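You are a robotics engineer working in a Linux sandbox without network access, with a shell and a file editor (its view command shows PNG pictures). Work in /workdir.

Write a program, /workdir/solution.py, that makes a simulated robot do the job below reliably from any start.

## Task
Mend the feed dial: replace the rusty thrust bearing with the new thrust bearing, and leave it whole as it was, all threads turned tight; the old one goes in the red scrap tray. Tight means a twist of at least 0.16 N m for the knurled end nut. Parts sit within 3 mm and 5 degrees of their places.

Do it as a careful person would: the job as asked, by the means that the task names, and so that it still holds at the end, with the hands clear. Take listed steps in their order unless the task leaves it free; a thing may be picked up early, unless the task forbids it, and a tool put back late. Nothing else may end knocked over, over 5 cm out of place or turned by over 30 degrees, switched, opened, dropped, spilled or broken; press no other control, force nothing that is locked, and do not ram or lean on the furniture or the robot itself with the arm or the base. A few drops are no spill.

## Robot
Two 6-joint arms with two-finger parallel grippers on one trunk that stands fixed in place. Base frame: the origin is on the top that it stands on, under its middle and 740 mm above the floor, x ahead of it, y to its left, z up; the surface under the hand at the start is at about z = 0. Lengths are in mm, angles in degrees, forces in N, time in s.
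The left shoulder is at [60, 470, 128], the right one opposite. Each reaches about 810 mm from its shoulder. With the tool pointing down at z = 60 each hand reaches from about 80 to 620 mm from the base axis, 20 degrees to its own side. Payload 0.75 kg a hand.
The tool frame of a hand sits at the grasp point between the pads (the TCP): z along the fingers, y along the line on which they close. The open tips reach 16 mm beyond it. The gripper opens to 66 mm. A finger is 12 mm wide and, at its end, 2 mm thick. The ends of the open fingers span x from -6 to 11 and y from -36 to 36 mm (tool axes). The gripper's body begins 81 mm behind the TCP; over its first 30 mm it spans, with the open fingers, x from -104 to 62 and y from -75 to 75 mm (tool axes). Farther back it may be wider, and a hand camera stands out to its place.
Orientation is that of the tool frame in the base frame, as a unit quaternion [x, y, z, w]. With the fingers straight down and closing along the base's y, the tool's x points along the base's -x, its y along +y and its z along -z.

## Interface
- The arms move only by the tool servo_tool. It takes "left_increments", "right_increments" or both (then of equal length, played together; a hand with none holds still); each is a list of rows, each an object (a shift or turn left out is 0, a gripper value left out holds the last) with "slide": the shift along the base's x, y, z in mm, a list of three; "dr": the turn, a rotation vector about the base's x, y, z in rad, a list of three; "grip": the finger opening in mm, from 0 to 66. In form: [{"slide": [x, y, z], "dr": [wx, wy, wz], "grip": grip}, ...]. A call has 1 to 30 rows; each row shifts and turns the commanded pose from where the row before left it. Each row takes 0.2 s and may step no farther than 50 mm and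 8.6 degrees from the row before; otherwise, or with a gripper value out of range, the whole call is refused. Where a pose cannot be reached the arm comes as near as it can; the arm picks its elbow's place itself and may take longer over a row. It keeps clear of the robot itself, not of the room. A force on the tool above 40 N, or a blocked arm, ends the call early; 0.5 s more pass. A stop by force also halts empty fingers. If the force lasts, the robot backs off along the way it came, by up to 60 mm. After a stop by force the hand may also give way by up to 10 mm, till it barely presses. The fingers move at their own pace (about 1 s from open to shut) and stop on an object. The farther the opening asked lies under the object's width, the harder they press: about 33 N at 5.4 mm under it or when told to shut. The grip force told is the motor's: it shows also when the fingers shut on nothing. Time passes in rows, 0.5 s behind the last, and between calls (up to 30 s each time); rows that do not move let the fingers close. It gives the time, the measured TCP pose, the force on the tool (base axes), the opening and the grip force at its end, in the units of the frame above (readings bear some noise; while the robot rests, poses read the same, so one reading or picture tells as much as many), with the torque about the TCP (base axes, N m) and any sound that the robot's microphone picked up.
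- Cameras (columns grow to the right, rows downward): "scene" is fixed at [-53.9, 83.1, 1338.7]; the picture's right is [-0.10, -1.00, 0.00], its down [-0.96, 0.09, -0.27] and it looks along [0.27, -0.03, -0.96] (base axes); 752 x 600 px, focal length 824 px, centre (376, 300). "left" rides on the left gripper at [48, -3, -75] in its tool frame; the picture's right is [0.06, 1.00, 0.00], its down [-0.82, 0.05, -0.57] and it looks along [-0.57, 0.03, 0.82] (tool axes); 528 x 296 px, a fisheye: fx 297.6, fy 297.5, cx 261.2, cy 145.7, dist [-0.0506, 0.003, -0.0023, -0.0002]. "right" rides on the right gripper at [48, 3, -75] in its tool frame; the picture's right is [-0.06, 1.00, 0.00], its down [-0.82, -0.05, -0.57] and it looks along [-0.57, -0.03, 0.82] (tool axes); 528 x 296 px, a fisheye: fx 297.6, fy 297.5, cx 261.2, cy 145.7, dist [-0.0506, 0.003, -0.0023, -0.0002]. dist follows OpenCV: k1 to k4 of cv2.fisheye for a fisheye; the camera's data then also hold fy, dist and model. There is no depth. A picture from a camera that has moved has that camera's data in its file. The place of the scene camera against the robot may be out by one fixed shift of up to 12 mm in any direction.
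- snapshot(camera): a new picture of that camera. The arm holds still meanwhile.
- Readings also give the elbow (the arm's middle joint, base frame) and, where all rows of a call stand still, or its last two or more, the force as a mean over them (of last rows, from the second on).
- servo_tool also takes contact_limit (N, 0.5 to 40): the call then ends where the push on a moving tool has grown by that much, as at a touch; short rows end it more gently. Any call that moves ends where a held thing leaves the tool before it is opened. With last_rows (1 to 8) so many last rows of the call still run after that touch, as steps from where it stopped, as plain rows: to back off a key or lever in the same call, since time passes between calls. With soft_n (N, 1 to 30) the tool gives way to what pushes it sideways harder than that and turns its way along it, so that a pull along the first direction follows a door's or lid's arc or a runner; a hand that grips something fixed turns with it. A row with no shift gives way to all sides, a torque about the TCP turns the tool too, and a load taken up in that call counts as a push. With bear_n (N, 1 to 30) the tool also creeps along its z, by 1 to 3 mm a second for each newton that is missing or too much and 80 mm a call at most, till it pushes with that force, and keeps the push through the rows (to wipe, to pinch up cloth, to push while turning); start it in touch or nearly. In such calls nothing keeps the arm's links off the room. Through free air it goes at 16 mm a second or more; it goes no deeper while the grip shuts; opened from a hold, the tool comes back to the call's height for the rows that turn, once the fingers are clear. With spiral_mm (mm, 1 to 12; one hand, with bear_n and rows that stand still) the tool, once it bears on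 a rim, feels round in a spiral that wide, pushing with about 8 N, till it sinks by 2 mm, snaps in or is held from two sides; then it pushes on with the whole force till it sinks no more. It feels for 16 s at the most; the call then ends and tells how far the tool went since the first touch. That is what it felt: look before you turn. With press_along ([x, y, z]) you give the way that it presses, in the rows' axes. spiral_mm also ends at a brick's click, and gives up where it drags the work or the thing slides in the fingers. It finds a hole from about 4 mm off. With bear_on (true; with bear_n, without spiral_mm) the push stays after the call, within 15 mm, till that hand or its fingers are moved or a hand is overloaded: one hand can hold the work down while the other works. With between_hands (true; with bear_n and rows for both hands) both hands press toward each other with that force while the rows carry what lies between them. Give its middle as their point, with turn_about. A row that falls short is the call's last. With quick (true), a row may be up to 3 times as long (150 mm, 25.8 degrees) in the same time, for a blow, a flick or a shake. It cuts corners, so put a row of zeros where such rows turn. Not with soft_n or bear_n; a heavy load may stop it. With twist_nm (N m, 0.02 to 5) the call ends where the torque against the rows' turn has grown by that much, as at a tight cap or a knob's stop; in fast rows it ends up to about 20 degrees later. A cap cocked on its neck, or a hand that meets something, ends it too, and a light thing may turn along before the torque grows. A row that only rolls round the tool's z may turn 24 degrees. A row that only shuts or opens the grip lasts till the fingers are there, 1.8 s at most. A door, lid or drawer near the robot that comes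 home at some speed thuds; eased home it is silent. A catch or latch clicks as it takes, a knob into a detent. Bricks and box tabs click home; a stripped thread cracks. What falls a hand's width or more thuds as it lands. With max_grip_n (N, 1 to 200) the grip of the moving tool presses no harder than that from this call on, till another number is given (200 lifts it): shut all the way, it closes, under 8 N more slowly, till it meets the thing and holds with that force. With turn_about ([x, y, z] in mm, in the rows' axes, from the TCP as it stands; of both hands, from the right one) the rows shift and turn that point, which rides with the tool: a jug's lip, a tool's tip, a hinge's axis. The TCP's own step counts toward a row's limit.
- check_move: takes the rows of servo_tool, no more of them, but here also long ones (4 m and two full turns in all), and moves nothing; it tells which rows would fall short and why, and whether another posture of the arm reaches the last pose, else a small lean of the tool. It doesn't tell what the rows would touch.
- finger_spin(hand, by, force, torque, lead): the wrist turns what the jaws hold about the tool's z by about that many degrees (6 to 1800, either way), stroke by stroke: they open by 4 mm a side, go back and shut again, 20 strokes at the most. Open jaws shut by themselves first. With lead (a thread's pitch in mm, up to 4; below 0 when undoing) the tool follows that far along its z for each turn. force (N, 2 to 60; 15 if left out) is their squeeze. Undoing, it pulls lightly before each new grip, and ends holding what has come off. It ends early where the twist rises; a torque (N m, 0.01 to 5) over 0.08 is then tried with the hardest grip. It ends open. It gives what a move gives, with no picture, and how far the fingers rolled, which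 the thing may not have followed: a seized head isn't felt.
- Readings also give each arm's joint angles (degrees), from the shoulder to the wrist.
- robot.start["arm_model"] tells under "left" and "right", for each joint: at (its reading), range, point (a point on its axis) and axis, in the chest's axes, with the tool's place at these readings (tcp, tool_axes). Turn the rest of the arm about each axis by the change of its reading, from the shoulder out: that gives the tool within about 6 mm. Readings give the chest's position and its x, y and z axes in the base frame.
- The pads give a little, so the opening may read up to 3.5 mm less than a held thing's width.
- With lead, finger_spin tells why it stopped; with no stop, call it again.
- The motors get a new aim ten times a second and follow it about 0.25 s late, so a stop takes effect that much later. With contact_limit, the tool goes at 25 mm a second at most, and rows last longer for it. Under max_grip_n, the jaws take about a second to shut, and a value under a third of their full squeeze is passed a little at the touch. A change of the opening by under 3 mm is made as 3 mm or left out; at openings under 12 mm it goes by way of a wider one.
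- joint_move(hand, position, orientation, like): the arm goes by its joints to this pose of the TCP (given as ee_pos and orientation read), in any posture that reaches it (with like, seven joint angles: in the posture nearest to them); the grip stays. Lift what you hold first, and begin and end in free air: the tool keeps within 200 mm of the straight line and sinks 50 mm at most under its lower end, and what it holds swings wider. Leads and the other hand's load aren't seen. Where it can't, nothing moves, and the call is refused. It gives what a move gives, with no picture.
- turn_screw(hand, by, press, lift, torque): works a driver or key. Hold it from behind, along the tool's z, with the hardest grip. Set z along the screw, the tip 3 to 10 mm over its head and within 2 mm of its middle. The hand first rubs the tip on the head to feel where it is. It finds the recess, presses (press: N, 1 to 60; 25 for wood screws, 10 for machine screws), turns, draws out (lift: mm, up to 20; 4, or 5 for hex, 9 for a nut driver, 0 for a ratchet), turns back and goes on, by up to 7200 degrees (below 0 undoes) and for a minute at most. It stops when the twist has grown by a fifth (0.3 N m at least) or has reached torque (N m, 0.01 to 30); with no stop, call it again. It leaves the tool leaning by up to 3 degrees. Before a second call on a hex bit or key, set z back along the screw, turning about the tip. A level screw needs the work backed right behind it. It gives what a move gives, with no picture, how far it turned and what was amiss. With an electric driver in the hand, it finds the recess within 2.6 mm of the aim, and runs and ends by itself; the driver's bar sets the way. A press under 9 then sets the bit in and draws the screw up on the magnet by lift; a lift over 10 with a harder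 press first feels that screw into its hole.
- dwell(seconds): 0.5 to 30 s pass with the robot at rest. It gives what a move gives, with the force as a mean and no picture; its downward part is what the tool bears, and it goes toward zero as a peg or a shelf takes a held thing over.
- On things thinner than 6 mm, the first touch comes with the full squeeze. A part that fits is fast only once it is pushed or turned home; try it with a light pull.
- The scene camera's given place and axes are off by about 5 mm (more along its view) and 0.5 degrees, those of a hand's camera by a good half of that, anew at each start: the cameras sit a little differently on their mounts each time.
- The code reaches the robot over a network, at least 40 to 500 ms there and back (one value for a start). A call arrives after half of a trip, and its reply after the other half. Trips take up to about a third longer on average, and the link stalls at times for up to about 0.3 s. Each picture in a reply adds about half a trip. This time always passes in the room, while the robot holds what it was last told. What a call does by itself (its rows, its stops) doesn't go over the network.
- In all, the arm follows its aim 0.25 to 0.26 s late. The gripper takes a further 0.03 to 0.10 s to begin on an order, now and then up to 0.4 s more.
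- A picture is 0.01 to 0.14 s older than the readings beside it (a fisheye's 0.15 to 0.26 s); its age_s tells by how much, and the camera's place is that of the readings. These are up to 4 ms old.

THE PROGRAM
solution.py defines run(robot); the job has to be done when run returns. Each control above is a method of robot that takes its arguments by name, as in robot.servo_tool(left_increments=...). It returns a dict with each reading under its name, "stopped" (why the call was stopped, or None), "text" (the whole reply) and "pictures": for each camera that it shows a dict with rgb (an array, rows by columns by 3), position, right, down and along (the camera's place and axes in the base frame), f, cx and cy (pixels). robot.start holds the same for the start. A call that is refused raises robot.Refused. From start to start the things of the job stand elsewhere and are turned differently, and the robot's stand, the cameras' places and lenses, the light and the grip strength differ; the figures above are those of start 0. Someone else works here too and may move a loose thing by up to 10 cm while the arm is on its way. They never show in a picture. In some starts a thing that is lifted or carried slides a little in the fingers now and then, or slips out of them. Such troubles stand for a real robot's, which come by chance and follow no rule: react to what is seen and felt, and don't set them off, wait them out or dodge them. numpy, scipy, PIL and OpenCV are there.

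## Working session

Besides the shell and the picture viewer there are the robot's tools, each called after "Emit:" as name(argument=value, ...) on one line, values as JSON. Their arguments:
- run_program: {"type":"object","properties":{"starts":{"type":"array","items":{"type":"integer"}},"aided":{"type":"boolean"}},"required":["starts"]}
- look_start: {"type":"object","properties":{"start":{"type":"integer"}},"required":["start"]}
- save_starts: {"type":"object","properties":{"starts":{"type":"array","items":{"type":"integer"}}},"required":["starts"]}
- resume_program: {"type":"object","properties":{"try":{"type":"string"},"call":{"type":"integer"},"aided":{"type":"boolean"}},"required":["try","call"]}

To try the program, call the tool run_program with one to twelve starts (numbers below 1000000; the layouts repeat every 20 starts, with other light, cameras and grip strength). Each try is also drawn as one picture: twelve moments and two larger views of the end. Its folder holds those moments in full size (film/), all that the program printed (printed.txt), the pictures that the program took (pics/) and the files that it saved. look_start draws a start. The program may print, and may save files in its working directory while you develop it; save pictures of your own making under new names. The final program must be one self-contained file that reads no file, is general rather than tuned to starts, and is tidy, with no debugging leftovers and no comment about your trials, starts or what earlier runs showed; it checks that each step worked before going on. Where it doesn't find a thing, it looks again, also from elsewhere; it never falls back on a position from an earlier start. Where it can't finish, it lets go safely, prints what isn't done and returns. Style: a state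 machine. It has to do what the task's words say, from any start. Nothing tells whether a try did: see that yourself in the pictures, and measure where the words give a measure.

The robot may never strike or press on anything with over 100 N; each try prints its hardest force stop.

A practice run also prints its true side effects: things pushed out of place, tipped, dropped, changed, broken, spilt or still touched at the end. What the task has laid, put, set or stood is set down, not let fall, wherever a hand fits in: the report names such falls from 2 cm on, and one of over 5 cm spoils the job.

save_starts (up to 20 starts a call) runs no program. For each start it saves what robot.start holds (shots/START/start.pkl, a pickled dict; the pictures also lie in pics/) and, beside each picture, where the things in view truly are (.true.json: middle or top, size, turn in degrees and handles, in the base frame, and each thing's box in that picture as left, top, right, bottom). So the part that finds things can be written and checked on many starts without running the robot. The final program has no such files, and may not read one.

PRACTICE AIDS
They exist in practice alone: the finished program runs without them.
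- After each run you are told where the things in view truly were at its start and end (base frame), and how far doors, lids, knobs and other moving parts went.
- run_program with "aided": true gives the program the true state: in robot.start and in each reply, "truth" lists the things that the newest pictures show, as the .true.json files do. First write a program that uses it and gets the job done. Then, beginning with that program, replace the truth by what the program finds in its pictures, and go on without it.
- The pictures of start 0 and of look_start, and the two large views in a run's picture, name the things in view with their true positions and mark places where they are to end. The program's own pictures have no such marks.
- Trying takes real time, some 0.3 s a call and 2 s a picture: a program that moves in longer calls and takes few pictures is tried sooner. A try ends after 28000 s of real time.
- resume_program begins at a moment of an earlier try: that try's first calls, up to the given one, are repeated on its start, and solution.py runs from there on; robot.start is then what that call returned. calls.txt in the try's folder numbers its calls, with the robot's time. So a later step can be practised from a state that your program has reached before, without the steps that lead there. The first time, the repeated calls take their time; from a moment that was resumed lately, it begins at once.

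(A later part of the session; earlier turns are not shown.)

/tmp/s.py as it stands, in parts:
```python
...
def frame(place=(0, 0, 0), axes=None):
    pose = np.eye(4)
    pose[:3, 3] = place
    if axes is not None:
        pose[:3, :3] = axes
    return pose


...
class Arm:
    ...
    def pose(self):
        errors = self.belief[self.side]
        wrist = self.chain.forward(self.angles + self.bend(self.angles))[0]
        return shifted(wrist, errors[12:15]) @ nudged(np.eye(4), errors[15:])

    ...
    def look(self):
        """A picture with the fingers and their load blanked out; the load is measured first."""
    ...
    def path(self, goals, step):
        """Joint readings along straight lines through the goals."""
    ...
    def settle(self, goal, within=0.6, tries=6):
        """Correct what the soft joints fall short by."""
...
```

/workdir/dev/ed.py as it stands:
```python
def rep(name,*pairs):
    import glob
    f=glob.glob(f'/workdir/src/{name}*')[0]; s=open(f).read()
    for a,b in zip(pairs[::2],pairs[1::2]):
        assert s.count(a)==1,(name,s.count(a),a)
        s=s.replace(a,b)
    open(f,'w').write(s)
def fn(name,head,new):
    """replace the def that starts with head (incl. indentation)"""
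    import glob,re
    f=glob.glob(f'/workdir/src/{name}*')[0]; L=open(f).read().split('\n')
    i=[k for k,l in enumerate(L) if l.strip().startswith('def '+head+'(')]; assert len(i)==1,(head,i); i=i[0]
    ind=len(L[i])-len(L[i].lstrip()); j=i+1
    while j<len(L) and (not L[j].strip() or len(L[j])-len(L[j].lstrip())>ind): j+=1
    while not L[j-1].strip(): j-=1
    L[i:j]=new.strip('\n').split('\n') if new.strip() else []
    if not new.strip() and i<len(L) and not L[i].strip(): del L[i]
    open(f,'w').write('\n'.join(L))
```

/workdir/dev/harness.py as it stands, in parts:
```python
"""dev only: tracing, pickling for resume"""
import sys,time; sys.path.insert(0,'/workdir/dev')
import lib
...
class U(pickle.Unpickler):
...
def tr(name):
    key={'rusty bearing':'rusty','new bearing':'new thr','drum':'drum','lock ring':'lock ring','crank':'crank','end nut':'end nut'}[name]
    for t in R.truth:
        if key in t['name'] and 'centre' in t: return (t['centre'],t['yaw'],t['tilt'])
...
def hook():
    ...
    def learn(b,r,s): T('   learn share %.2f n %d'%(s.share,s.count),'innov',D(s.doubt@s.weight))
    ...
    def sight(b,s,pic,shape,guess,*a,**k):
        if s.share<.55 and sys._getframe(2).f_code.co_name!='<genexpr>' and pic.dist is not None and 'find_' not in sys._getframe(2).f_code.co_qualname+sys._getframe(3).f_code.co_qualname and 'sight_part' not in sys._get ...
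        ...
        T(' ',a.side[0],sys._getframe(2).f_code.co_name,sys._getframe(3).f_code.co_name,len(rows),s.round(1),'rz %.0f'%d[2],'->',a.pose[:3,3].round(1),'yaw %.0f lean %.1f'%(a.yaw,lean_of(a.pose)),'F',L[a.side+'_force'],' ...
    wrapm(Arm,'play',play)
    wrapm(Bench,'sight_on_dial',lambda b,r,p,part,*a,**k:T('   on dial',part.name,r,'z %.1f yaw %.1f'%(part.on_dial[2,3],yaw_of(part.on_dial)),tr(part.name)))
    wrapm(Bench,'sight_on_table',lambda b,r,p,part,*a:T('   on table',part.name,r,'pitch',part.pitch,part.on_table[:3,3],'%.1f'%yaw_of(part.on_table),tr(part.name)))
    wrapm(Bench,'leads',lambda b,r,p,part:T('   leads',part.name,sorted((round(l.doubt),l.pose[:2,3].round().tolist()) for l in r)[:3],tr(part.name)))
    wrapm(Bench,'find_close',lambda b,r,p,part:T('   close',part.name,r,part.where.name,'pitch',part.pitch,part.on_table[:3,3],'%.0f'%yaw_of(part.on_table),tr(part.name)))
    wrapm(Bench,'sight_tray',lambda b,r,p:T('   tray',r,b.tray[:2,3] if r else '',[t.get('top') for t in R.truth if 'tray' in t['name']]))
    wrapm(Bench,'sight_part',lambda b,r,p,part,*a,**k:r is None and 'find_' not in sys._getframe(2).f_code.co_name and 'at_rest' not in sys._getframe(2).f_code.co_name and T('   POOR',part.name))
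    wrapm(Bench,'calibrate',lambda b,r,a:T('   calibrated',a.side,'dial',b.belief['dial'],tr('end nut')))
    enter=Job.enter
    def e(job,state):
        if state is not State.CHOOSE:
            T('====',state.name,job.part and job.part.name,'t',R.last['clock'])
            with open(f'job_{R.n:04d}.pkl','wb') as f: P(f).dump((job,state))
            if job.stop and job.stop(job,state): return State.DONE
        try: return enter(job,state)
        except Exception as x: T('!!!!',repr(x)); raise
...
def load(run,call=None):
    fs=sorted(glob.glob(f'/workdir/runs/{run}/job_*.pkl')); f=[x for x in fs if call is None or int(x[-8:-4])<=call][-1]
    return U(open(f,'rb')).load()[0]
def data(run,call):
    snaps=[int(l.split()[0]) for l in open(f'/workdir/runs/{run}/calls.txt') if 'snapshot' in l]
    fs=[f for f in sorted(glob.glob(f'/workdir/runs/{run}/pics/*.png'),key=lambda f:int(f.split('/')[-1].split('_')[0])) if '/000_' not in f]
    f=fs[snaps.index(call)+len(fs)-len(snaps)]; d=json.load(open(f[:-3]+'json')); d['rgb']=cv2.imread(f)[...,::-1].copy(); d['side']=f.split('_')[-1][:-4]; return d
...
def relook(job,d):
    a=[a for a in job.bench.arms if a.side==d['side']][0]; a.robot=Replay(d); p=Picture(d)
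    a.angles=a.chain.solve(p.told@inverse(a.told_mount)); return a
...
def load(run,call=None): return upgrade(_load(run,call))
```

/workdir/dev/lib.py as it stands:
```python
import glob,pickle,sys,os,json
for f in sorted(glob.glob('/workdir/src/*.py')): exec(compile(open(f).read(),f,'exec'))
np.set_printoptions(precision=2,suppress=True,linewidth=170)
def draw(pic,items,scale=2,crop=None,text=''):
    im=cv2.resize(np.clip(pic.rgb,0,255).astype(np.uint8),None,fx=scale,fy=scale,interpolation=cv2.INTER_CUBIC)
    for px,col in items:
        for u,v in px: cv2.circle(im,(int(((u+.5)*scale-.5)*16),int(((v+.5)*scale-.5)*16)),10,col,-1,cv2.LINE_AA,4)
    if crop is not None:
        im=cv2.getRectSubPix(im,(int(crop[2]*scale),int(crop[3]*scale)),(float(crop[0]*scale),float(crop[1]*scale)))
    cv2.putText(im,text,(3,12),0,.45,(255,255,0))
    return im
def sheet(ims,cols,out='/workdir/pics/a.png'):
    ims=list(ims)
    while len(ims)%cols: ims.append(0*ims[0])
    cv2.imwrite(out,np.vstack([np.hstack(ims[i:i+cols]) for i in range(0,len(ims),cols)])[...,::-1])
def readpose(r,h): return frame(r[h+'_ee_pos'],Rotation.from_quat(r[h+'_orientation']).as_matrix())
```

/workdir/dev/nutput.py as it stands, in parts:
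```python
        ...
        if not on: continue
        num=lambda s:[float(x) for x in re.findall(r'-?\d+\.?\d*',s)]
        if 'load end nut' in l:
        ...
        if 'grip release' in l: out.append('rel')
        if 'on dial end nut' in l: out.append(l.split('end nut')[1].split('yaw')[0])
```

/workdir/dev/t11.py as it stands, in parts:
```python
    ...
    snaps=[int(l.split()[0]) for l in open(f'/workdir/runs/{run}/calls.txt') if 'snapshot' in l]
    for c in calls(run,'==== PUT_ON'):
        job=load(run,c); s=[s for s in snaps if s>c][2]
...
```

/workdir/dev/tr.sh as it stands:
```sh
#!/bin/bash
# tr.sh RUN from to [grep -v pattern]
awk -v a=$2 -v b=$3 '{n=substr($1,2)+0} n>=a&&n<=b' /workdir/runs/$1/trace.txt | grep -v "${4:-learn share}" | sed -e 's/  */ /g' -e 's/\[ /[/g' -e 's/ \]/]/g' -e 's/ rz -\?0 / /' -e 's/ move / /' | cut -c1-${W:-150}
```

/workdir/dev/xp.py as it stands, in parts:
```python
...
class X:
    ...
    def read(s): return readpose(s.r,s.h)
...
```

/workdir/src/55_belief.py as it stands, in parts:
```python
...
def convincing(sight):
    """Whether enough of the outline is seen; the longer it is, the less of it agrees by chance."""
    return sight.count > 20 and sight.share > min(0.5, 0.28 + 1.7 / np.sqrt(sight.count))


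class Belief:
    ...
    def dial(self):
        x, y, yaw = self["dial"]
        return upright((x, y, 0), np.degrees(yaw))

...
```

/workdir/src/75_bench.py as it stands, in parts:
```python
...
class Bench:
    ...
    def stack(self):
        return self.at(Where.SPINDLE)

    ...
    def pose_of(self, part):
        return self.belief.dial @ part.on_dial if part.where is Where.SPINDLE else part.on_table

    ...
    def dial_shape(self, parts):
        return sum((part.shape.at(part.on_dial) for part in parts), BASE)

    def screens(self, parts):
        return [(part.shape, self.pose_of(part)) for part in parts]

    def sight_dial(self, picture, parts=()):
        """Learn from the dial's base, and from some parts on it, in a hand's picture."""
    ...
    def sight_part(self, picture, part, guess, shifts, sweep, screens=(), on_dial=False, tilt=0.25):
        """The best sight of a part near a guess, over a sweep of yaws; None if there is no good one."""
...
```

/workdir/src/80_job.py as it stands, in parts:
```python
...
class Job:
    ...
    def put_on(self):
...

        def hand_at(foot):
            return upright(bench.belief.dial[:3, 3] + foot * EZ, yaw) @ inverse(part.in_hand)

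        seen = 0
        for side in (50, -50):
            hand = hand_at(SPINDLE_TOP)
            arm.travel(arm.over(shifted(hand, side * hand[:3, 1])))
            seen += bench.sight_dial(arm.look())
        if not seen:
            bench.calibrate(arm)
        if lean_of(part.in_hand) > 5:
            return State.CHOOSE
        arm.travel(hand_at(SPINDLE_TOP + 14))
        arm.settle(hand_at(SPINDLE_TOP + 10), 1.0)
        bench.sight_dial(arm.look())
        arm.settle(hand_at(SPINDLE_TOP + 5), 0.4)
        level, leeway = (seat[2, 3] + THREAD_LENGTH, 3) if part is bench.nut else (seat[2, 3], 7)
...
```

```bash
cd /workdir; cat > dev/t55.py <<'E'
import sys,re; sys.path.insert(0,'/workdir/dev')
from harness import *
num=lambda s:[float(x) for x in re.findall(r'-?\d+\.?\d*',s)]
def replay(run,c0,looks,mode):
    job=load(run,c0); b=job.bench; out=[]
    for c,tr,w in looks:
        d=data(run,c); a=relook(job,d); a.width=w; part=a.load; p=a.look(); ok=b.sight_dial(p); s=None
        if mode:
            for top in b.stack[-mode:]:
                scr=[(BASE,b.belief.dial)]+b.screens(o for o in b.stack if o is not top)
                s=b.sight_part(p,top,b.pose_of(top),(0.5,0.5,0.2),0,scr,True)
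                if s: b.belief.learn(s)
        q=a.pose@part.in_hand; h={'ball':27}.get(part.name,part.height/2)
        out.append('%5.1f%s%s'%(q[2,3]-(tr[2]-(27 if not part.round else part.height/2)),'d' if ok else '-','t' if s else '-'))
    return ' '.join(out),(q[:2,3]-b.belief.dial[:2,3])
for f in sorted(sum((glob.glob(f'/workdir/runs/{r}_start*/trace.txt') for r in ('022','033','035')),[]))[int(sys.argv[1])::2]:
    run=f.split('/')[-2]; L=open(f).read().split('\n')
    for name in sys.argv[2:]:
        i=[k for k,l in enumerate(L) if '==== PUT_ON '+name in l]
        if not i: continue
        i=i[0]; c0=int(L[i].split()[0][1:]); looks=[]; w=0
        for l in L[i+1:]:
            if '====' in l or 'creep' in l or 'calibrated' in l: break
            if ' w ' in l: w=num(l.split(' w ')[1])[0]
            if '   load' in l and 'None' not in l: looks.append((int(l.split()[0][1:]),num(l.split('true')[1]),w))
        if len(looks)!=3: continue
        r=[replay(run,c0,looks,m) for m in (0,1,2)]
        print(run,name[:4],' | '.join(x[0] for x in r),' dxy',(r[1][1]-r[0][1]).round(1),(r[2][1]-r[0][1]).round(1),flush=True)
E
(python dev/t55.py 0 "end nut" "lock ring" > /tmp/a0 2>&1 & python dev/t55.py 1 "end nut" "lock ring"> /tmp/a1 2>&1; wait); cat /tmp/a0 /tmp/a1 | sort -k2,2 -k1,1
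```

```text
022_start106 end   -1.4d-  -2.0d-  -1.5d- |  -1.8dt  -2.4dt  -1.7dt |  -2.0dt  -2.6dt  -1.8dt  dxy [-0.1  0.3] [0.1 0.4]
022_start107 end   -1.7d-  -2.3d-  -2.0d- |  -1.9dt  -1.6dt  -1.6dt |  -1.9dt  -1.6dt  -1.5dt  dxy [-0.4  1. ] [-0.4  1.1]
022_start116 end   -1.2d-  -0.3d-  -0.8d- |  -1.3dt  -0.1dt  -0.3dt |  -1.3dt  -0.0dt  -0.4dt  dxy [-0.1 -0. ] [-0.  -0.3]
022_start120 end   -0.8d-  -1.2d-  -1.2d- |  -0.5dt  -0.6dt  -0.4dt |  -0.5dt  -0.7dt  -0.4dt  dxy [-0.2 -0. ] [0.  0.2]
022_start121 end   -0.7d-  -0.5d-  -1.1d- |  -0.2dt   0.4dt  -0.6dt |  -0.1dt   0.6dt  -0.5dt  dxy [-0.3 -0.2] [-0.3 -0.3]
022_start122 end   -0.6d-  -0.6d-  -0.8d- |  -0.4dt  -0.4dt  -0.7dt |  -0.4dt  -0.4dt  -0.7dt  dxy [-0.  0.] [0.  0.1]
022_start123 end    0.2d-  -0.4d-  -0.7d- |   0.5dt   0.3dt   0.3dt |   0.5dt   0.4dt   0.4dt  dxy [-0.1 -0.2] [-0.1 -0.1]
022_start125 end   -0.3d-  -0.5d-  -0.6d- |  -0.2dt  -0.5dt  -0.4dt |  -0.2dt  -0.5dt  -0.4dt  dxy [0.  0.3] [0.  0.3]
022_start128 end   -0.9d-  -1.2d-  -1.5d- |  -0.6dt  -1.0dt  -1.1dt |  -0.6dt  -1.1dt  -1.2dt  dxy [-0.1  0.2] [-0.1  0.3]
033_start114 end    0.6d-   0.4d-  -0.1d- |   0.6dt   0.2dt  -0.2dt |   0.6dt   0.4dt  -0.1dt  dxy [0.2 0.2] [0.2 0.3]
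033_start124 end   -0.6d-  -1.8d-  -1.0d- |  -0.4dt  -1.7dt  -0.7dt |  -0.4dt  -1.8dt  -0.5dt  dxy [-0.3  0.2] [-0.4  0.1]
033_start126 end   -0.6d-  -0.1d-  -0.1d- |  -0.6dt  -0.1dt   0.1dt |  -0.7dt  -0.2dt   0.1dt  dxy [0.2 0. ] [0.3 0.4]
033_start129 end   -0.4d-  -1.6d-  -2.0d- |  -0.1dt  -0.9dt  -0.1dt |  -0.1dt  -0.9dt   0.5dt  dxy [ 0.4 -1.6] [ 0.4 -1.8]
033_start130 end    0.3d-   0.5d-   0.9d- |   0.2dt   0.5dt   0.7dt |   0.1dt   0.4dt   0.6dt  dxy [ 0.1 -0. ] [ 0.1 -0.1]
033_start135 end   -0.1d-  -0.3d-  -1.3d- |  -0.0dt   0.1dt  -0.6dt |  -0.1dt   0.3dt  -0.4dt  dxy [-0.1 -0. ] [ 0. -0.]
033_start136 end    0.1d-  -0.2d-  -0.4d- |   0.6dt   0.5dt   0.2dt |   0.6dt   0.7dt   0.2dt  dxy [-0.1 -0. ] [-0.3  0.1]
033_start137 end   -1.1d-  -2.2d-  -1.9d- |  -1.5dt  -2.2dt  -1.6dt |  -1.7dt  -2.2dt  -1.6dt  dxy [0.1 0.2] [0.2 0.2]
033_start138 end    0.4d-   5.8d-   5.4d- |   0.6dt   4.3dt   1.5dt |   0.6dt   4.9dt   3.4dt  dxy [-0.2  1.5] [-0.5  1.3]
035_start309 end   -0.0d-  -0.7d-  -0.4d- |  -0.4dt  -0.9dt  -0.5dt |  -0.6dt  -1.0dt  -0.5dt  dxy [-0.2  0.2] [-0.1  0.2]
022_start107 lock  -2.2d-  -2.7d-  -2.6d- |  -2.1dt  -1.9dt  -1.8dt |  -2.1dt  -1.9dt  -1.8dt  dxy [-0.3 -0.1] [-0.3 -0.1]
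022_start116 lock  -1.2d-  -1.5d-  -0.7d- |  -0.8dt  -1.2dt  -0.1dt |  -0.8dt  -1.2dt  -0.1dt  dxy [-0.4 -0.7] [-0.4 -0.7]
022_start120 lock  -0.4d-  -0.9d-  -0.7d- |  -0.1dt  -0.8dt  -0.5dt |  -0.1dt  -0.8dt  -0.5dt  dxy [-0.3 -0.1] [-0.3 -0.1]
022_start121 lock  -0.9d-  -0.5d-  -0.4d- |  -0.5dt   0.1dt   0.1dt |  -0.5dt   0.1dt   0.1dt  dxy [-0.4 -0.2] [-0.4 -0.2]
022_start122 lock  -1.2d-  -1.8d-  -1.9d- |  -1.0dt  -1.3dt  -1.3dt |  -1.0dt  -1.3dt  -1.3dt  dxy [-0.2  0. ] [-0.2  0. ]
022_start123 lock  -1.0d-  -1.3d-  -0.9d- |  -0.9dt  -1.1dt  -0.7dt |  -0.9dt  -1.1dt  -0.7dt  dxy [-0.1  0.1] [-0.1  0.1]
022_start125 lock  -1.2d-  -0.7d-  -0.9d- |  -1.0dt  -0.4dt  -0.7dt |  -1.0dt  -0.4dt  -0.7dt  dxy [-0.  0.] [-0.  0.]
022_start128 lock  -1.6d-  -1.2d-  -1.4d- |  -1.4dt  -0.8dt  -1.2dt |  -1.4dt  -0.8dt  -1.2dt  dxy [-0.1 -0.1] [-0.1 -0.1]
033_start114 lock  -0.6d-  -1.3d-  -0.9d- |  -0.6dt  -1.3dt  -1.0dt |  -0.6dt  -1.3dt  -1.0dt  dxy [-0.2  0.2] [-0.2  0.2]
033_start124 lock  -1.8d-  -2.6d-  -1.6d- |  -1.7dt  -2.3dt  -1.3dt |  -1.7dt  -2.3dt  -1.3dt  dxy [-0.1 -0.2] [-0.1 -0.2]
033_start126 lock  -0.6d-  -0.8d-   0.0d- |  -0.6dt  -0.7dt   0.0dt |  -0.6dt  -0.7dt   0.0dt  dxy [-0.1 -0.1] [-0.1 -0.1]
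033_start129 lock  -4.6d-   4.6d-   3.1d- |  -4.3dt   2.7dt   1.5dt |  -4.3dt   2.7dt   1.5dt  dxy [-0.5  0.1] [-0.5  0.1]
033_start130 lock  -0.1d-  -0.5d-  -0.7d- |   0.2dt  -0.2dt   0.1dt |   0.2dt  -0.2dt   0.1dt  dxy [ 0.2 -0.1] [ 0.2 -0.1]
033_start133 lock   0.1d-  -1.4d-   4.5d- |  -0.0dt   3.0dt   3.8dt |  -0.0dt   3.0dt   3.8dt  dxy [-1.3 -0.1] [-1.3 -0.1]
033_start135 lock  -1.2d-  -1.3d-  -1.0d- |  -1.1dt  -1.0dt  -0.8dt |  -1.1dt  -1.0dt  -0.8dt  dxy [-0.1 -0.1] [-0.1 -0.1]
033_start136 lock  -0.2d-  -0.2d-  -0.8d- |  -0.0dt   0.1dt  -0.5dt |  -0.0dt   0.1dt  -0.5dt  dxy [-0.1 -0.1] [-0.1 -0.1]
033_start137 lock  -1.0d-  -1.6d-  -1.1d- |  -0.9dt  -1.4dt  -0.9dt |  -0.9dt  -1.4dt  -0.9dt  dxy [-0.2 -0.1] [-0.2 -0.1]
033_start138 lock  -0.5d-   4.2d-   3.3d- |  -0.5dt   2.6dt   1.4dt |  -0.5dt   2.6dt   1.4dt  dxy [-0.3 -0.1] [-0.3 -0.1]
035_start309 lock  -3.8d-  -5.3d-  -4.9d- |  -3.4dt  -3.9dt  -2.8dt |  -3.4dt  -3.9dt  -2.8dt  dxy [-0.2 -1.1] [-0.2 -1.1]
```

```bash
cd /workdir; for r in "033_start138 end" "033_start129 lock" "033_start133 lock" "035_start309 lock"; do set -- $r; c=$(grep "==== PUT_ON $2" runs/$1/trace.txt | head -1 | sed 's/#\([0-9]*\).*/\1/'); echo "## $r $c"; W=170 dev/tr.sh $1 $c $((c+16)) "settle\|creep\|====" | grep -v "^#$c " | head -16; done
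```

```text
## 033_start138 end 562
#563 r travel 14 [46.9 109.4 144.6] rz -55 -> [321.4 -14.2 201.6] yaw 60 lean 2.5 F [-10.8, -19.5, -8.0] tw -0.03 w 26.5 
#564 r travel 1 [-4. -8.7 12.6] -> [318.6 -20.8 201.] yaw 60 lean 0.7 F [13.1, 23.1, 7.7] tw 0.04 w 26.5 
#565 load end nut in hand [0.46 -0.08 21.22] tilt [-0.06 0.01] at [317.75 -20.98 180.21] yaw 134.8 true ([317.0, -21.0, 189.0], -139.0, 0)
#565 loosen right sight_dial
#565 learn share 0.57 n 150 innov [-0.57 0.56 -0.63 0.06 0.11 0.03]
#566 r travel 5 [78.2 -55.2 -5.9] -> [398. -79.8 204.5] yaw 60 lean 0.2 F [-9.2, -9.6, -7.3] tw 0.02 w 26.5 
#567 r travel 1 [-2.8 4.3 0.5] rz 1 -> [396. -76.2 207.7] yaw 60 lean 0.6 F [-12.6, -14.5, -7.9] tw 0.05 w 26.5 
#568 load end nut in hand [0.44 -0.05 21.22] tilt [-0.03 0.02] at [395.63 -76.15 186.55] yaw 135.4 true ([395.0, -76.0, 196.0], -139.0, 1)
#568 loosen right sight_dial
#568 learn share 0.71 n 114 innov [-0.67 1.24 -6.78 -0.26 0.18 0.12]
#569 r travel 3 [-37.5 30.1 -9.] -> [355.3 -46.6 206.3] yaw 60 lean 0.3 F [-9.5, -14.0, -5.9] tw -0.03 w 26.5 
#570 r travel 2 [15.2 15.5 -23.4] rz -1 -> [369.9 -30.9 182.1] yaw 60 lean 0.2 F [-12.2, -17.7, -7.3] tw -0.02 w 26.5 
#575 load end nut in hand [0.5 0.03 21.21] tilt [0.01 0.03] at [370.55 -30.97 158.02] yaw 135.2 true ([370.0, -29.0, 161.0], -139.0, 0)
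#575 loosen right sight_dial
#575 learn share 0.66 n 100 innov [0.75 1.12 1.86 0.28 -0.15 -0.21]
## 033_start129 lock 441
#442 r travel 12 [-73.3 154.2 148.9] rz 40 -> [310.6 -11.5 203.7] yaw 60 lean 0.7 F [-9.1, -17.3, -7.3] tw 0.03 w 37.2 
#443 r travel 1 [-3.7 -7. 10.9] rz -1 -> [309.9 -16.5 202.7] yaw 59 lean 0.3 F [12.2, 22.6, 7.1] tw -0.07 w 37.2 
#444 load lock ring in hand [1.77 0.05 19.12] tilt [-0.16 -0.05] at [308.89 -18.04 183.71] yaw -0.1 true ([321.0, -18.0, 190.0], -90.0, 0)
#444 loosen right sight_dial
#444 learn share 0.66 n 182 innov [2.1 -1.04 4.5 0.31 -0.22 0.04]
#445 r travel 5 [81.1 -57.2 -2.8] -> [388.9 -72.1 207.6] yaw 59 lean 0.6 F [-13.9, -14.7, -9.4] tw 0.06 w 37.2 
#446 r travel 1 [-2.4 1.5 -5.1] -> [385.6 -70. 205.4] yaw 60 lean 0.2 F [3.5, 3.3, 4.8] tw 0.03 w 37.2 
#447 load lock ring in hand [1.74 0.06 19.12] tilt [-0.17 -0.04] at [384.66 -71.39 186.34] yaw 0.4 true ([398.0, -74.0, 197.0], -90.0, 0)
#447 POOR BASE 0.50 n 160 [-3.83 0.89 1.92 0.16 0.49 0.09]
#447 loosen right sight_dial
#447 learn share 0.68 n 142 innov [-4.9 2.66 -9.62 -0.33 0.85 -0.15]
#448 r travel 3 [-38.7 33.2 -7.3] rz -1 -> [347.3 -39.6 207.] yaw 60 lean 0.8 F [-5.1, -7.5, -1.9] tw -0.03 w 37.2 
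#449 r travel 2 [11.9 10.1 -26.3] rz -1 -> [359. -32.3 179.4] yaw 59 lean 0.4 F [-12.2, -16.9, -6.9] tw -0.02 w 37.2 
#453 load lock ring in hand [1.78 0.04 19.12] tilt [-0.15 -0.05] at [357.57 -29.9 158.46] yaw -0.1 true ([368.0, -29.0, 160.0], -90.0, 0)
#453 loosen right sight_dial
#453 learn share 0.65 n 119 innov [2.51 1.18 1.36 0.19 -0.37 -0.06]
## 033_start133 lock 393
#394 r travel 23 [-143.2 134.7 148.5] rz 127 -> [290. -144.1 204.9] yaw 44 lean 4.0 F [-8.4, -8.8, -6.1] tw 0.03 w 36.0 
#395 r travel 1 [-4.8 -4.2 5.4] -> [289.5 -145.7 206.8] yaw 45 lean 0.3 F [8.0, 11.1, 2.9] tw -0.03 w 36.0 
#396 load lock ring in hand [1.85 -0.14 20.66] tilt [0.26 -0.16] at [288.34 -147.21 186.19] yaw 0.4 true ([287.0, -145.0, 192.0], -90.0, 1)
#396 loosen right sight_dial
#396 learn share 0.62 n 150 innov [2.92 1.25 -0.16 0.13 -0.34 0.11]
#397 r travel 5 [71.4 -67.1 -8.2] -> [357.1 -214.8 205.7] yaw 45 lean 0.1 F [-4.4, -3.5, -1.8] tw 0.06 w 36.0 
#398 r travel 1 [-3. -3.9 5.4] -> [356.6 -215.8 204.5] yaw 45 lean 0.2 F [11.0, 8.4, 2.0] tw 0.04 w 36.0 
#399 load lock ring in hand [1.81 -0.1 20.67] tilt [0.24 -0.15] at [355.32 -217.18 183.73] yaw 0.1 true ([355.0, -215.0, 191.0], -90.0, 1)
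#399 loosen right sight_dial
#399 learn share 0.59 n 155 innov [-0.74 0.71 0.32 0.06 0.14 -0.04]
#400 r travel 3 [-33.7 36.8 -5.5] -> [319.9 -181.1 206.3] yaw 45 lean 0.4 F [-3.5, -4.2, -1.8] tw -0.03 w 36.0 
#401 r travel 2 [1.9 -0.1 -26.1] rz -1 -> [321.5 -180.6 184.1] yaw 45 lean 0.5 F [0.3, 1.3, 3.5] tw -0.02 w 36.0 
#403 load lock ring in hand [1.84 -0.11 20.66] tilt [0.28 -0.15] at [320.78 -182.01 158.48] yaw -0.1 true ([321.0, -180.0, 165.0], -90.0, 1)
#403 POOR BASE 0.53 n 132 [-0.85 -1.09 -2.4 -0.23 0.17 0.02]
#403 loosen right sight_dial
#403 learn share 0.64 n 128 innov [-1.61 -0.59 -5.31 -0.27 0.3 -0.58]
## 035_start309 lock 402
#403 r travel 11 [100. 95.2 145.5] rz -21 -> [314. -17.2 199.5] yaw 60 lean 0.9 F [-9.2, -15.5, -7.6] tw -0.03 w 37.1 
#404 r travel 1 [-0.8 -9.9 14.7] -> [315.1 -24.2 202.6] yaw 60 lean 0.6 F [12.2, 23.1, 6.7] tw 0.03 w 37.1 
#405 load lock ring in hand [2.26 0. 19.28] tilt [0.3 0.06] at [313.83 -26.88 183.43] yaw -0.2 true ([317.0, -23.0, 191.0], -91.0, 0)
#405 loosen right sight_dial
#405 learn share 0.76 n 139 innov [0.04 -1.76 2.04 0.11 0.16 -0.04]
#406 r travel 5 [80.5 -54.5 -4.8] -> [394.4 -81.6 207.] yaw 59 lean 0.5 F [-11.5, -11.5, -6.7] tw 0.03 w 37.1 
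#407 r travel 1 [-1.7 3.7 -2.] -> [392.5 -77.7 205.6] yaw 60 lean 0.4 F [-13.5, -16.1, -8.7] tw 0.02 w 37.1 
#408 load lock ring in hand [2.25 0.1 19.28] tilt [0.29 0.07] at [391.49 -79.62 186.35] yaw 0.1 true ([395.0, -78.0, 196.0], -90.0, 0)
#408 POOR BASE 0.55 n 124 [-0.16 1.01 0.71 0.15 -0.3 -0.3]
#408 loosen right sight_dial
#408 learn share 0.65 n 119 innov [-1.38 2.66 -8.76 -0.29 0.1 -0.18]
#409 r travel 3 [-38.7 32.3 -8.7] -> [353.3 -49. 202.8] yaw 61 lean 0.8 F [-5.7, -9.2, -3.3] tw -0.05 w 37.1 
#410 r travel 2 [14.9 16. -21.6] rz -1 -> [367.7 -31.6 182.3] yaw 60 lean 0.4 F [-13.1, -17.7, -7.0] tw -0.06 w 37.1 
#414 load lock ring in hand [2.22 -0.14 19.26] tilt [0.31 0.05] at [367.36 -34.64 156.58] yaw -0.2 true ([369.0, -30.0, 158.0], -91.0, 0)
#414 learn share 0.70 n 113 innov [1.25 0.4 1.87 0.28 -0.27 -0.42]
```

```bash
cd /workdir; cat > dev/t55.py <<'E'
import sys,re; sys.path.insert(0,'/workdir/dev')
from harness import *
num=lambda s:[float(x) for x in re.findall(r'-?\d+\.?\d*',s)]
def narrow(b,p,parts):
    s=b.belief.sight(p,b.dial_shape(parts),b.belief.dial,FIXED,b.screens(q for q in b.stack if q not in parts),on_dial=True)
    if convincing(s) and s.count>=40: b.belief.learn(s); return True
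    return False
V={'base+wide':lambda b,p,k:b.sight_dial(p),
   'base':lambda b,p,k:narrow(b,p,[]),
   'whole+wide':lambda b,p,k:b.sight_dial(p,b.stack),
   'whole,base':lambda b,p,k:b.sight_dial(p,b.stack) if k<2 else narrow(b,p,[])}
def replay(run,c0,looks,f,dial):
    job=load(run,c0); b=job.bench; oks=''
    for k,(c,tr,w) in enumerate(looks):
        d=data(run,c); a=relook(job,d); a.width=w; part=a.load; p=a.look(); oks+='d' if f(b,p,k) else '-'
    q=a.pose@part.in_hand@frame(part.height/2*EZ)
    return (q[:3,3]-b.belief.dial[:3,3])-(np.array(tr[:3])-(*dial,0)),oks
R={}
for f in sorted(sum((glob.glob(f'/workdir/runs/{r}_start*/trace.txt') for r in ('022','033','035')),[]))[int(sys.argv[1])::2]:
    run=f.split('/')[-2]; L=open(f).read().split('\n')
    dial=[num(l.split('([')[1])[:2] for l in L if 'on dial end nut' in l and '([' in l]
    if not dial: continue
    for name in ('new bearing','drum','lock ring','end nut'):
        i=[k for k,l in enumerate(L) if '==== PUT_ON '+name in l]
        if not i: continue
        i=i[0]; c0=int(L[i].split()[0][1:]); looks=[]; w=0
        for l in L[i+1:]:
            if '====' in l or 'creep' in l or 'calibrated' in l: break
            if ' w ' in l: w=num(l.split(' w ')[1])[0]
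            if '   load' in l and 'None' not in l: looks.append((int(l.split()[0][1:]),num(l.split('true')[1]),w))
        if len(looks)!=3: continue
        R[run,name]={k:replay(run,c0,looks,v,dial[0]) for k,v in V.items()}
pickle.dump(R,open(f'/tmp/r{sys.argv[1]}.pkl','wb'))
E
cat > dev/t56.py <<'E'
import pickle,numpy as np
np.set_printoptions(precision=1,suppress=True,linewidth=170)
R={**pickle.load(open('/tmp/r0.pkl','rb')),**pickle.load(open('/tmp/r1.pkl','rb'))}
for name in ('new bearing','drum','lock ring','end nut'):
  for v in next(iter(R.values())):
    E=np.array([r[v][0] for k,r in R.items() if k[1]==name]); lat=np.hypot(*E[:,:2].T)
    print('%-12s %-11s n %d lat rms %.2f top'%(name,v,len(E),np.sqrt((lat**2).mean())),np.sort(lat)[-3:],'z mean %.1f sd %.1f range'%(E[:,2].mean(),E[:,2].std()),np.array([E[:,2].min(),E[:,2].max()]),'unseen',sum(r[v][1].count('-') for k,r in R.items() if k[1]==name))
E
(timeout 560 python dev/t55.py 0 > /tmp/a0 2>&1 & timeout 560 python dev/t55.py 1 > /tmp/a1 2>&1; wait); cat /tmp/a0 /tmp/a1; python dev/t56.py
```

```text
new bearing  base+wide   n 18 lat rms 1.57 top [2.2 2.2 2.2] z mean -0.5 sd 1.4 range [-2.1  4.6] unseen 0
new bearing  base        n 18 lat rms 1.59 top [2.2 2.2 2.2] z mean -0.5 sd 1.4 range [-2.1  4.6] unseen 1
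new bearing  whole+wide  n 18 lat rms 1.57 top [2.2 2.2 2.2] z mean -0.5 sd 1.4 range [-2.1  4.6] unseen 0
new bearing  whole,base  n 18 lat rms 1.57 top [2.2 2.2 2.2] z mean -0.5 sd 1.4 range [-2.1  4.6] unseen 0
drum         base+wide   n 18 lat rms 1.02 top [1.4 1.6 1.8] z mean -0.9 sd 0.9 range [-2.9  0.3] unseen 0
drum         base        n 18 lat rms 1.02 top [1.4 1.6 1.8] z mean -0.9 sd 0.9 range [-2.9  0.3] unseen 0
drum         whole+wide  n 18 lat rms 1.04 top [1.5 1.7 1.7] z mean -0.9 sd 0.9 range [-2.8  0.3] unseen 0
drum         whole,base  n 18 lat rms 1.06 top [1.6 1.7 1.8] z mean -0.9 sd 0.8 range [-2.7  0.3] unseen 0
lock ring    base+wide   n 19 lat rms 1.14 top [1.6 1.8 2. ] z mean -0.5 sd 2.1 range [-4.9  4.5] unseen 0
lock ring    base        n 19 lat rms 1.06 top [1.4 1.5 1.8] z mean -1.1 sd 0.7 range [-2.6  0.3] unseen 0
lock ring    whole+wide  n 19 lat rms 0.85 top [1.2 1.3 1.3] z mean -0.3 sd 1.0 range [-1.6  2.7] unseen 0
lock ring    whole,base  n 19 lat rms 0.98 top [1.3 1.5 1.6] z mean -0.4 sd 1.1 range [-2.1  2.1] unseen 0
end nut      base+wide   n 19 lat rms 1.03 top [1.4 1.5 1.6] z mean -0.6 sd 1.6 range [-2.   5.4] unseen 0
end nut      base        n 19 lat rms 1.03 top [1.4 1.5 1.6] z mean -0.9 sd 0.7 range [-2.   0.9] unseen 0
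end nut      whole+wide  n 19 lat rms 0.97 top [1.3 1.4 1.7] z mean -0.6 sd 0.7 range [-1.7  0.9] unseen 0
end nut      whole,base  n 19 lat rms 1.01 top [1.4 1.4 2.1] z mean -0.8 sd 0.8 range [-1.9  1.1] unseen 0
```

```bash
cd /workdir; python - <<'E'
import sys; sys.path.insert(0,'dev')
from ed import *
rep('80','seen += bench.sight_dial(arm.look())','seen += bench.sight_dial(arm.look(), bench.stack)',
'''        bench.sight_dial(arm.look())
        arm.settle(hand_at(SPINDLE_TOP + 5), 0.4)''','''        bench.sight_dial(arm.look(), bench.stack)
        arm.settle(hand_at(SPINDLE_TOP + 5), 0.4)''')
E
for r in 033_start135 033_start129; do echo $r; grep "drum" runs/$r/trace.txt | grep -v "====" | sed -e 's/  */ /g' | awk '{print}' | sed -E 's/in hand.*tilt \[[^]]*\] //' | cut -c1-120; done
```

```text
033_start135
#228 on dial drum True z 82.0 yaw 0.0 ([320.0, 20.0, 93.0], -90.0, 0)
#255 load drum at [ 94.27 124.12 59.21] yaw 0.3 true ([92.0, 124.0, 69.0], -92.0, 0)
#264 on table drum True pitch 0 [ 95.38 119.74 0. ] -0.1 ([93.0, 121.0, 11.0], -93.0, 0)
#352 on table drum True pitch 0 [ 94.81 119.71 0. ] -0.1 ([93.0, 121.0, 11.0], -93.0, 0)
#355 on table drum True pitch 0 [ 95.49 119.69 0. ] -0.1 ([93.0, 121.0, 11.0], -93.0, 0)
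#358 on table drum True pitch 0 [ 95.7 119.69 0. ] -0.1 ([93.0, 121.0, 11.0], -93.0, 0)
#363 load drum at [362.5 48.84 177.41] yaw -0.4 true ([360.0, 51.0, 188.0], -96.0, 1)
#366 load drum at [277.91 1.13 183.8 ] yaw 0.1 true ([275.0, 3.0, 195.0], -96.0, 0)
#370 load drum at [322.23 19.02 157.35] yaw -0.4 true ([320.0, 21.0, 169.0], -96.0, 0)
#396 on dial drum True z 82.0 yaw -0.1 ([320.0, 20.0, 93.0], -96.0, 0)
033_start129
#212 on dial drum True z 82.0 yaw -0.0 ([370.0, -30.0, 93.0], -90.0, 0)
#234 load drum at [ 268.91 -255.45 58.48] yaw -19.8 true ([283.0, -255.0, 73.0], -110.0, 1)
#242 on table drum True pitch 0 [ 272.4 -252.97 0. ] -19.8 ([287.0, -251.0, 11.0], -110.0, 0)
#326 on table drum True pitch 0 [ 269.78 -254.49 0. ] -19.8 ([240.0, -201.0, 11.0], -111.0, 0)
#329 POOR drum
#329 on table drum False pitch 0 [ 269.78 -254.49 0. ] -19.8 ([221.0, -181.0, 11.0], -111.0, 0)
#329 !!!! Setback('the drum is not seen where it was')
#345 find drum None {} TABLE pitch 0 [ 215.1 -183.7 0. ] -20 ([221.0, -181.0, 11.0], -111.0, 0)
#348 close drum True TABLE pitch 0 [ 207.35 -187.26 0. ] -20 ([221.0, -181.0, 11.0], -111.0, 0)
#351 close drum True TABLE pitch 0 [ 205.08 -184.24 0. ] -20 ([221.0, -181.0, 11.0], -111.0, 0)
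#355 on table drum True pitch 0 [ 206.86 -183.86 0. ] -19.8 ([221.0, -181.0, 11.0], -111.0, 0)
#359 on table drum True pitch 0 [ 208.22 -183.91 0. ] -19.8 ([221.0, -181.0, 11.0], -111.0, 0)
#364 on table drum True pitch 0 [ 207.98 -184.19 0. ] -19.8 ([221.0, -181.0, 11.0], -111.0, 0)
#368 !!!! Setback('the drum has slipped out of the fingers')
#375 find drum None {} TABLE pitch 0 [ 201.32 -176.9 0. ] -20 ([214.0, -177.0, 11.0], -131.0, 0)
#379 close drum True TABLE pitch 0 [ 199.99 -178.81 0. ] -20 ([214.0, -177.0, 11.0], -131.0, 0)
#382 close drum True TABLE pitch 0 [ 199.97 -183.54 0. ] -20 ([214.0, -177.0, 11.0], -131.0, 0)
#386 on table drum True pitch 0 [ 199.65 -179.51 0. ] -19.6 ([214.0, -177.0, 11.0], -131.0, 0)
#389 on table drum True pitch 0 [ 200.52 -179.62 0. ] -19.6 ([214.0, -177.0, 11.0], -131.0, 0)
#392 on table drum True pitch 0 [ 200.51 -179.83 0. ] -19.6 ([214.0, -177.0, 11.0], -131.0, 0)
#397 load drum at [328.43 -27.34 179.21] yaw 0.1 true ([340.0, -28.0, 191.0], -111.0, 0)
#400 load drum at [356.41 -80.42 182.77] yaw 0.2 true ([369.0, -80.0, 195.0], -111.0, 1)
#404 load drum at [357.62 -29.42 159.42] yaw -0.1 true ([369.0, -29.0, 171.0], -111.0, 0)
#429 on dial drum True z 82.0 yaw -0.0 ([370.0, -30.0, 93.0], -111.0, 0)
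```

```bash
cd /workdir && ls -la src dev | head -100 && wc -l src/* && cat solution.py | head -20
```

```text
dev:
total 968
drwxr-xr-x 9 agent agent   4096 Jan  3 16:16 .
drwxr-xr-x 8 agent agent   4096 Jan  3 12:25 ..
drwxr-xr-x 2 agent agent   4096 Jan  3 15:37 __pycache__
-rw-r--r-- 1 agent agent   1088 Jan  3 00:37 an1.py
-rw-r--r-- 1 agent agent   5527 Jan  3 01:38 ba.py
-rw-r--r-- 1 agent agent   3925 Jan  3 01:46 ba2.py
-rw-r--r-- 1 agent agent    201 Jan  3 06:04 build.py
-rw-r--r-- 1 agent agent 489645 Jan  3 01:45 cal.pkl
-rw-r--r-- 1 agent agent    680 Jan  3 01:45 cal1.py
-rw-r--r-- 1 agent agent   2018 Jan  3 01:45 cal2.py
-rw-r--r-- 1 agent agent   1133 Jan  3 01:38 dial0.py
-rw-r--r-- 1 agent agent    865 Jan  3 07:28 ed.py
-rw-r--r-- 1 agent agent    306 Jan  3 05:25 exp.py
-rw-r--r-- 1 agent agent   1090 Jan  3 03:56 f1.py
-rw-r--r-- 1 agent agent    991 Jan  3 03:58 f2.py
-rw-r--r-- 1 agent agent  79006 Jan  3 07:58 fallback.py
-rw-r--r-- 1 agent agent   3319 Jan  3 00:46 fing.py
-rw-r--r-- 1 agent agent   1217 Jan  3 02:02 fr1.py
-rw-r--r-- 1 agent agent   1119 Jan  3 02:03 fr2.py
-rw-r--r-- 1 agent agent   2026 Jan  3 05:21 fr3.py
-rw-r--r-- 1 agent agent   1096 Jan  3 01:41 g.pkl
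-rw-r--r-- 1 agent agent   1096 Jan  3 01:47 g2.pkl
-rw-r--r-- 1 agent agent   2527 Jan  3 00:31 geo0.py
-rw-r--r-- 1 agent agent   6876 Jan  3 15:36 harness.py
-rw-r--r-- 1 agent agent   1011 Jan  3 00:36 kin.py
-rw-r--r-- 1 agent agent   2033 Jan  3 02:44 kit.py
-rw-r--r-- 1 agent agent    998 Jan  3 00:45 lib.py
-rw-r--r-- 1 agent agent    607 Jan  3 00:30 mont.py
-rw-r--r-- 1 agent agent   1312 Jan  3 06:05 names.py
-rw-r--r-- 1 agent agent    972 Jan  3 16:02 nutput.py
-rw-r--r-- 1 agent agent   1204 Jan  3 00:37 plot.py
-rw-r--r-- 1 agent agent    622 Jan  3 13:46 shares.py
-rw-r--r-- 1 agent agent  91688 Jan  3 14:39 solution_034.py
drwxr-xr-x 2 agent agent   4096 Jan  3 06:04 src_v1
drwxr-xr-x 2 agent agent   4096 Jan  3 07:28 src_v2
drwxr-xr-x 2 agent agent   4096 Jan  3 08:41 src_v3
drwxr-xr-x 2 agent agent   4096 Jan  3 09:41 src_v4
drwxr-xr-x 2 agent agent   4096 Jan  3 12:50 src_v5
drwxr-xr-x 2 agent agent   4096 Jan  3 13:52 src_v6
-rwxr-xr-x 1 agent agent    188 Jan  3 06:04 stub.sh
-rw-r--r-- 1 agent agent    534 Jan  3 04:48 sum.py
-rw-r--r-- 1 agent agent    751 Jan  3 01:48 t1.py
-rw-r--r-- 1 agent agent    709 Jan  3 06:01 t10.py
-rw-r--r-- 1 agent agent   1111 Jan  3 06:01 t11.py
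-rw-r--r-- 1 agent agent   1103 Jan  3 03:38 t2.py
-rw-r--r-- 1 agent agent   1988 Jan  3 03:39 t3.py
-rw-r--r-- 1 agent agent    311 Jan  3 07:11 t30.py
-rw-r--r-- 1 agent agent    942 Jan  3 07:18 t31.py
-rw-r--r-- 1 agent agent   1529 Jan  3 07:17 t32.py
-rw-r--r-- 1 agent agent   1703 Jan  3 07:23 t33.py
-rw-r--r-- 1 agent agent   1774 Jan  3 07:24 t34.py
-rw-r--r-- 1 agent agent    824 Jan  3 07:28 t35.py
-rw-r--r-- 1 agent agent    738 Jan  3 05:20 t4.py
-rw-r--r-- 1 agent agent   1173 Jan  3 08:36 t40.py
-rw-r--r-- 1 agent agent   1781 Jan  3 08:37 t41.py
-rw-r--r-- 1 agent agent    845 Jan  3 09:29 t42.py
-rw-r--r-- 1 agent agent   1139 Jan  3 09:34 t43.py
-rw-r--r-- 1 agent agent   1179 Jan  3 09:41 t44.py
-rw-r--r-- 1 agent agent    582 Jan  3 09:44 t45.py
-rw-r--r-- 1 agent agent    580 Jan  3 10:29 t46.py
-rw-r--r-- 1 agent agent   1437 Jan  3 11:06 t47.py
-rw-r--r-- 1 agent agent    664 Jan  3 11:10 t48.py
-rw-r--r-- 1 agent agent    743 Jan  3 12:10 t49.py
-rw-r--r-- 1 agent agent    761 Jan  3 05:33 t5.py
-rw-r--r-- 1 agent agent   2248 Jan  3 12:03 t50.py
-rw-r--r-- 1 agent agent   1208 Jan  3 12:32 t51.py
-rw-r--r-- 1 agent agent    934 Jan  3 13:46 t52.py
-rw-r--r-- 1 agent agent    678 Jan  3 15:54 t53.py
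-rw-r--r-- 1 agent agent    904 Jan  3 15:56 t54.py
-rw-r--r-- 1 agent agent   1877 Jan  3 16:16 t55.py
-rw-r--r-- 1 agent agent    620 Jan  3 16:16 t56.py
-rw-r--r-- 1 agent agent    578 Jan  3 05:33 t6.py
-rw-r--r-- 1 agent agent    630 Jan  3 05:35 t7.py
-rw-r--r-- 1 agent agent   1347 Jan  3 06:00 t8.py
-rw-r--r-- 1 agent agent   1093 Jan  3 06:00 t9.py
-rw-r--r-- 1 agent agent    804 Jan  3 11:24 topple.py
-rwxr-xr-x 1 agent agent    267 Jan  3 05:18 tr.sh
-rw-r--r-- 1 agent agent   2052 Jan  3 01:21 vote.py
-rw-r--r-- 1 agent agent   2118 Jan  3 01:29 xp.py
-rw-r--r-- 1 agent agent    766 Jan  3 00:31 zoom.py

src:
total 124
drwxr-xr-x 2 agent agent  4096 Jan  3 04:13 .
drwxr-xr-x 8 agent agent  4096 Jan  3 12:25 ..
-rw-r--r-- 1 agent agent   550 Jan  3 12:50 00_head.py
-rw-r--r-- 1 agent agent  2528 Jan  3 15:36 10_math.py
-rw-r--r-- 1 agent agent 14910 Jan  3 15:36 20_picture.py
-rw-r--r-- 1 agent agent  3821 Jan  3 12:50 30_shapes.py
-rw-r--r-- 1 agent agent  6226 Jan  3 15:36 40_parts.py
-rw-r--r-- 1 agent agent  4135 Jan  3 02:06 50_chain.py
-rw-r--r-- 1 agent agent  3716 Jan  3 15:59 55_belief.py
-rw-r--r-- 1 agent agent 13813 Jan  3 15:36 60_arm.py
-rw-r--r-- 1 agent agent  4494 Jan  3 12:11 70_table.py
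-rw-r--r-- 1 agent agent 17995 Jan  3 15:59 75_bench.py
-rw-r--r-- 1 agent agent 21060 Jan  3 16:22 80_job.py
   16 src/00_head.py
   96 src/10_math.py
  287 src/20_picture.py
   74 src/30_shapes.py
  131 src/40_parts.py
   88 src/50_chain.py
   82 src/55_belief.py
  285 src/60_arm.py
   86 src/70_table.py
  321 src/75_bench.py
  454 src/80_job.py
 1920 total
import sys; sys.path.insert(0,'/workdir/dev')
import harness
def run(robot):
    harness.go(robot,'035_start306',189,stop=lambda j,s:s.name=='PULL_OFF' or harness.R.n>260)
```

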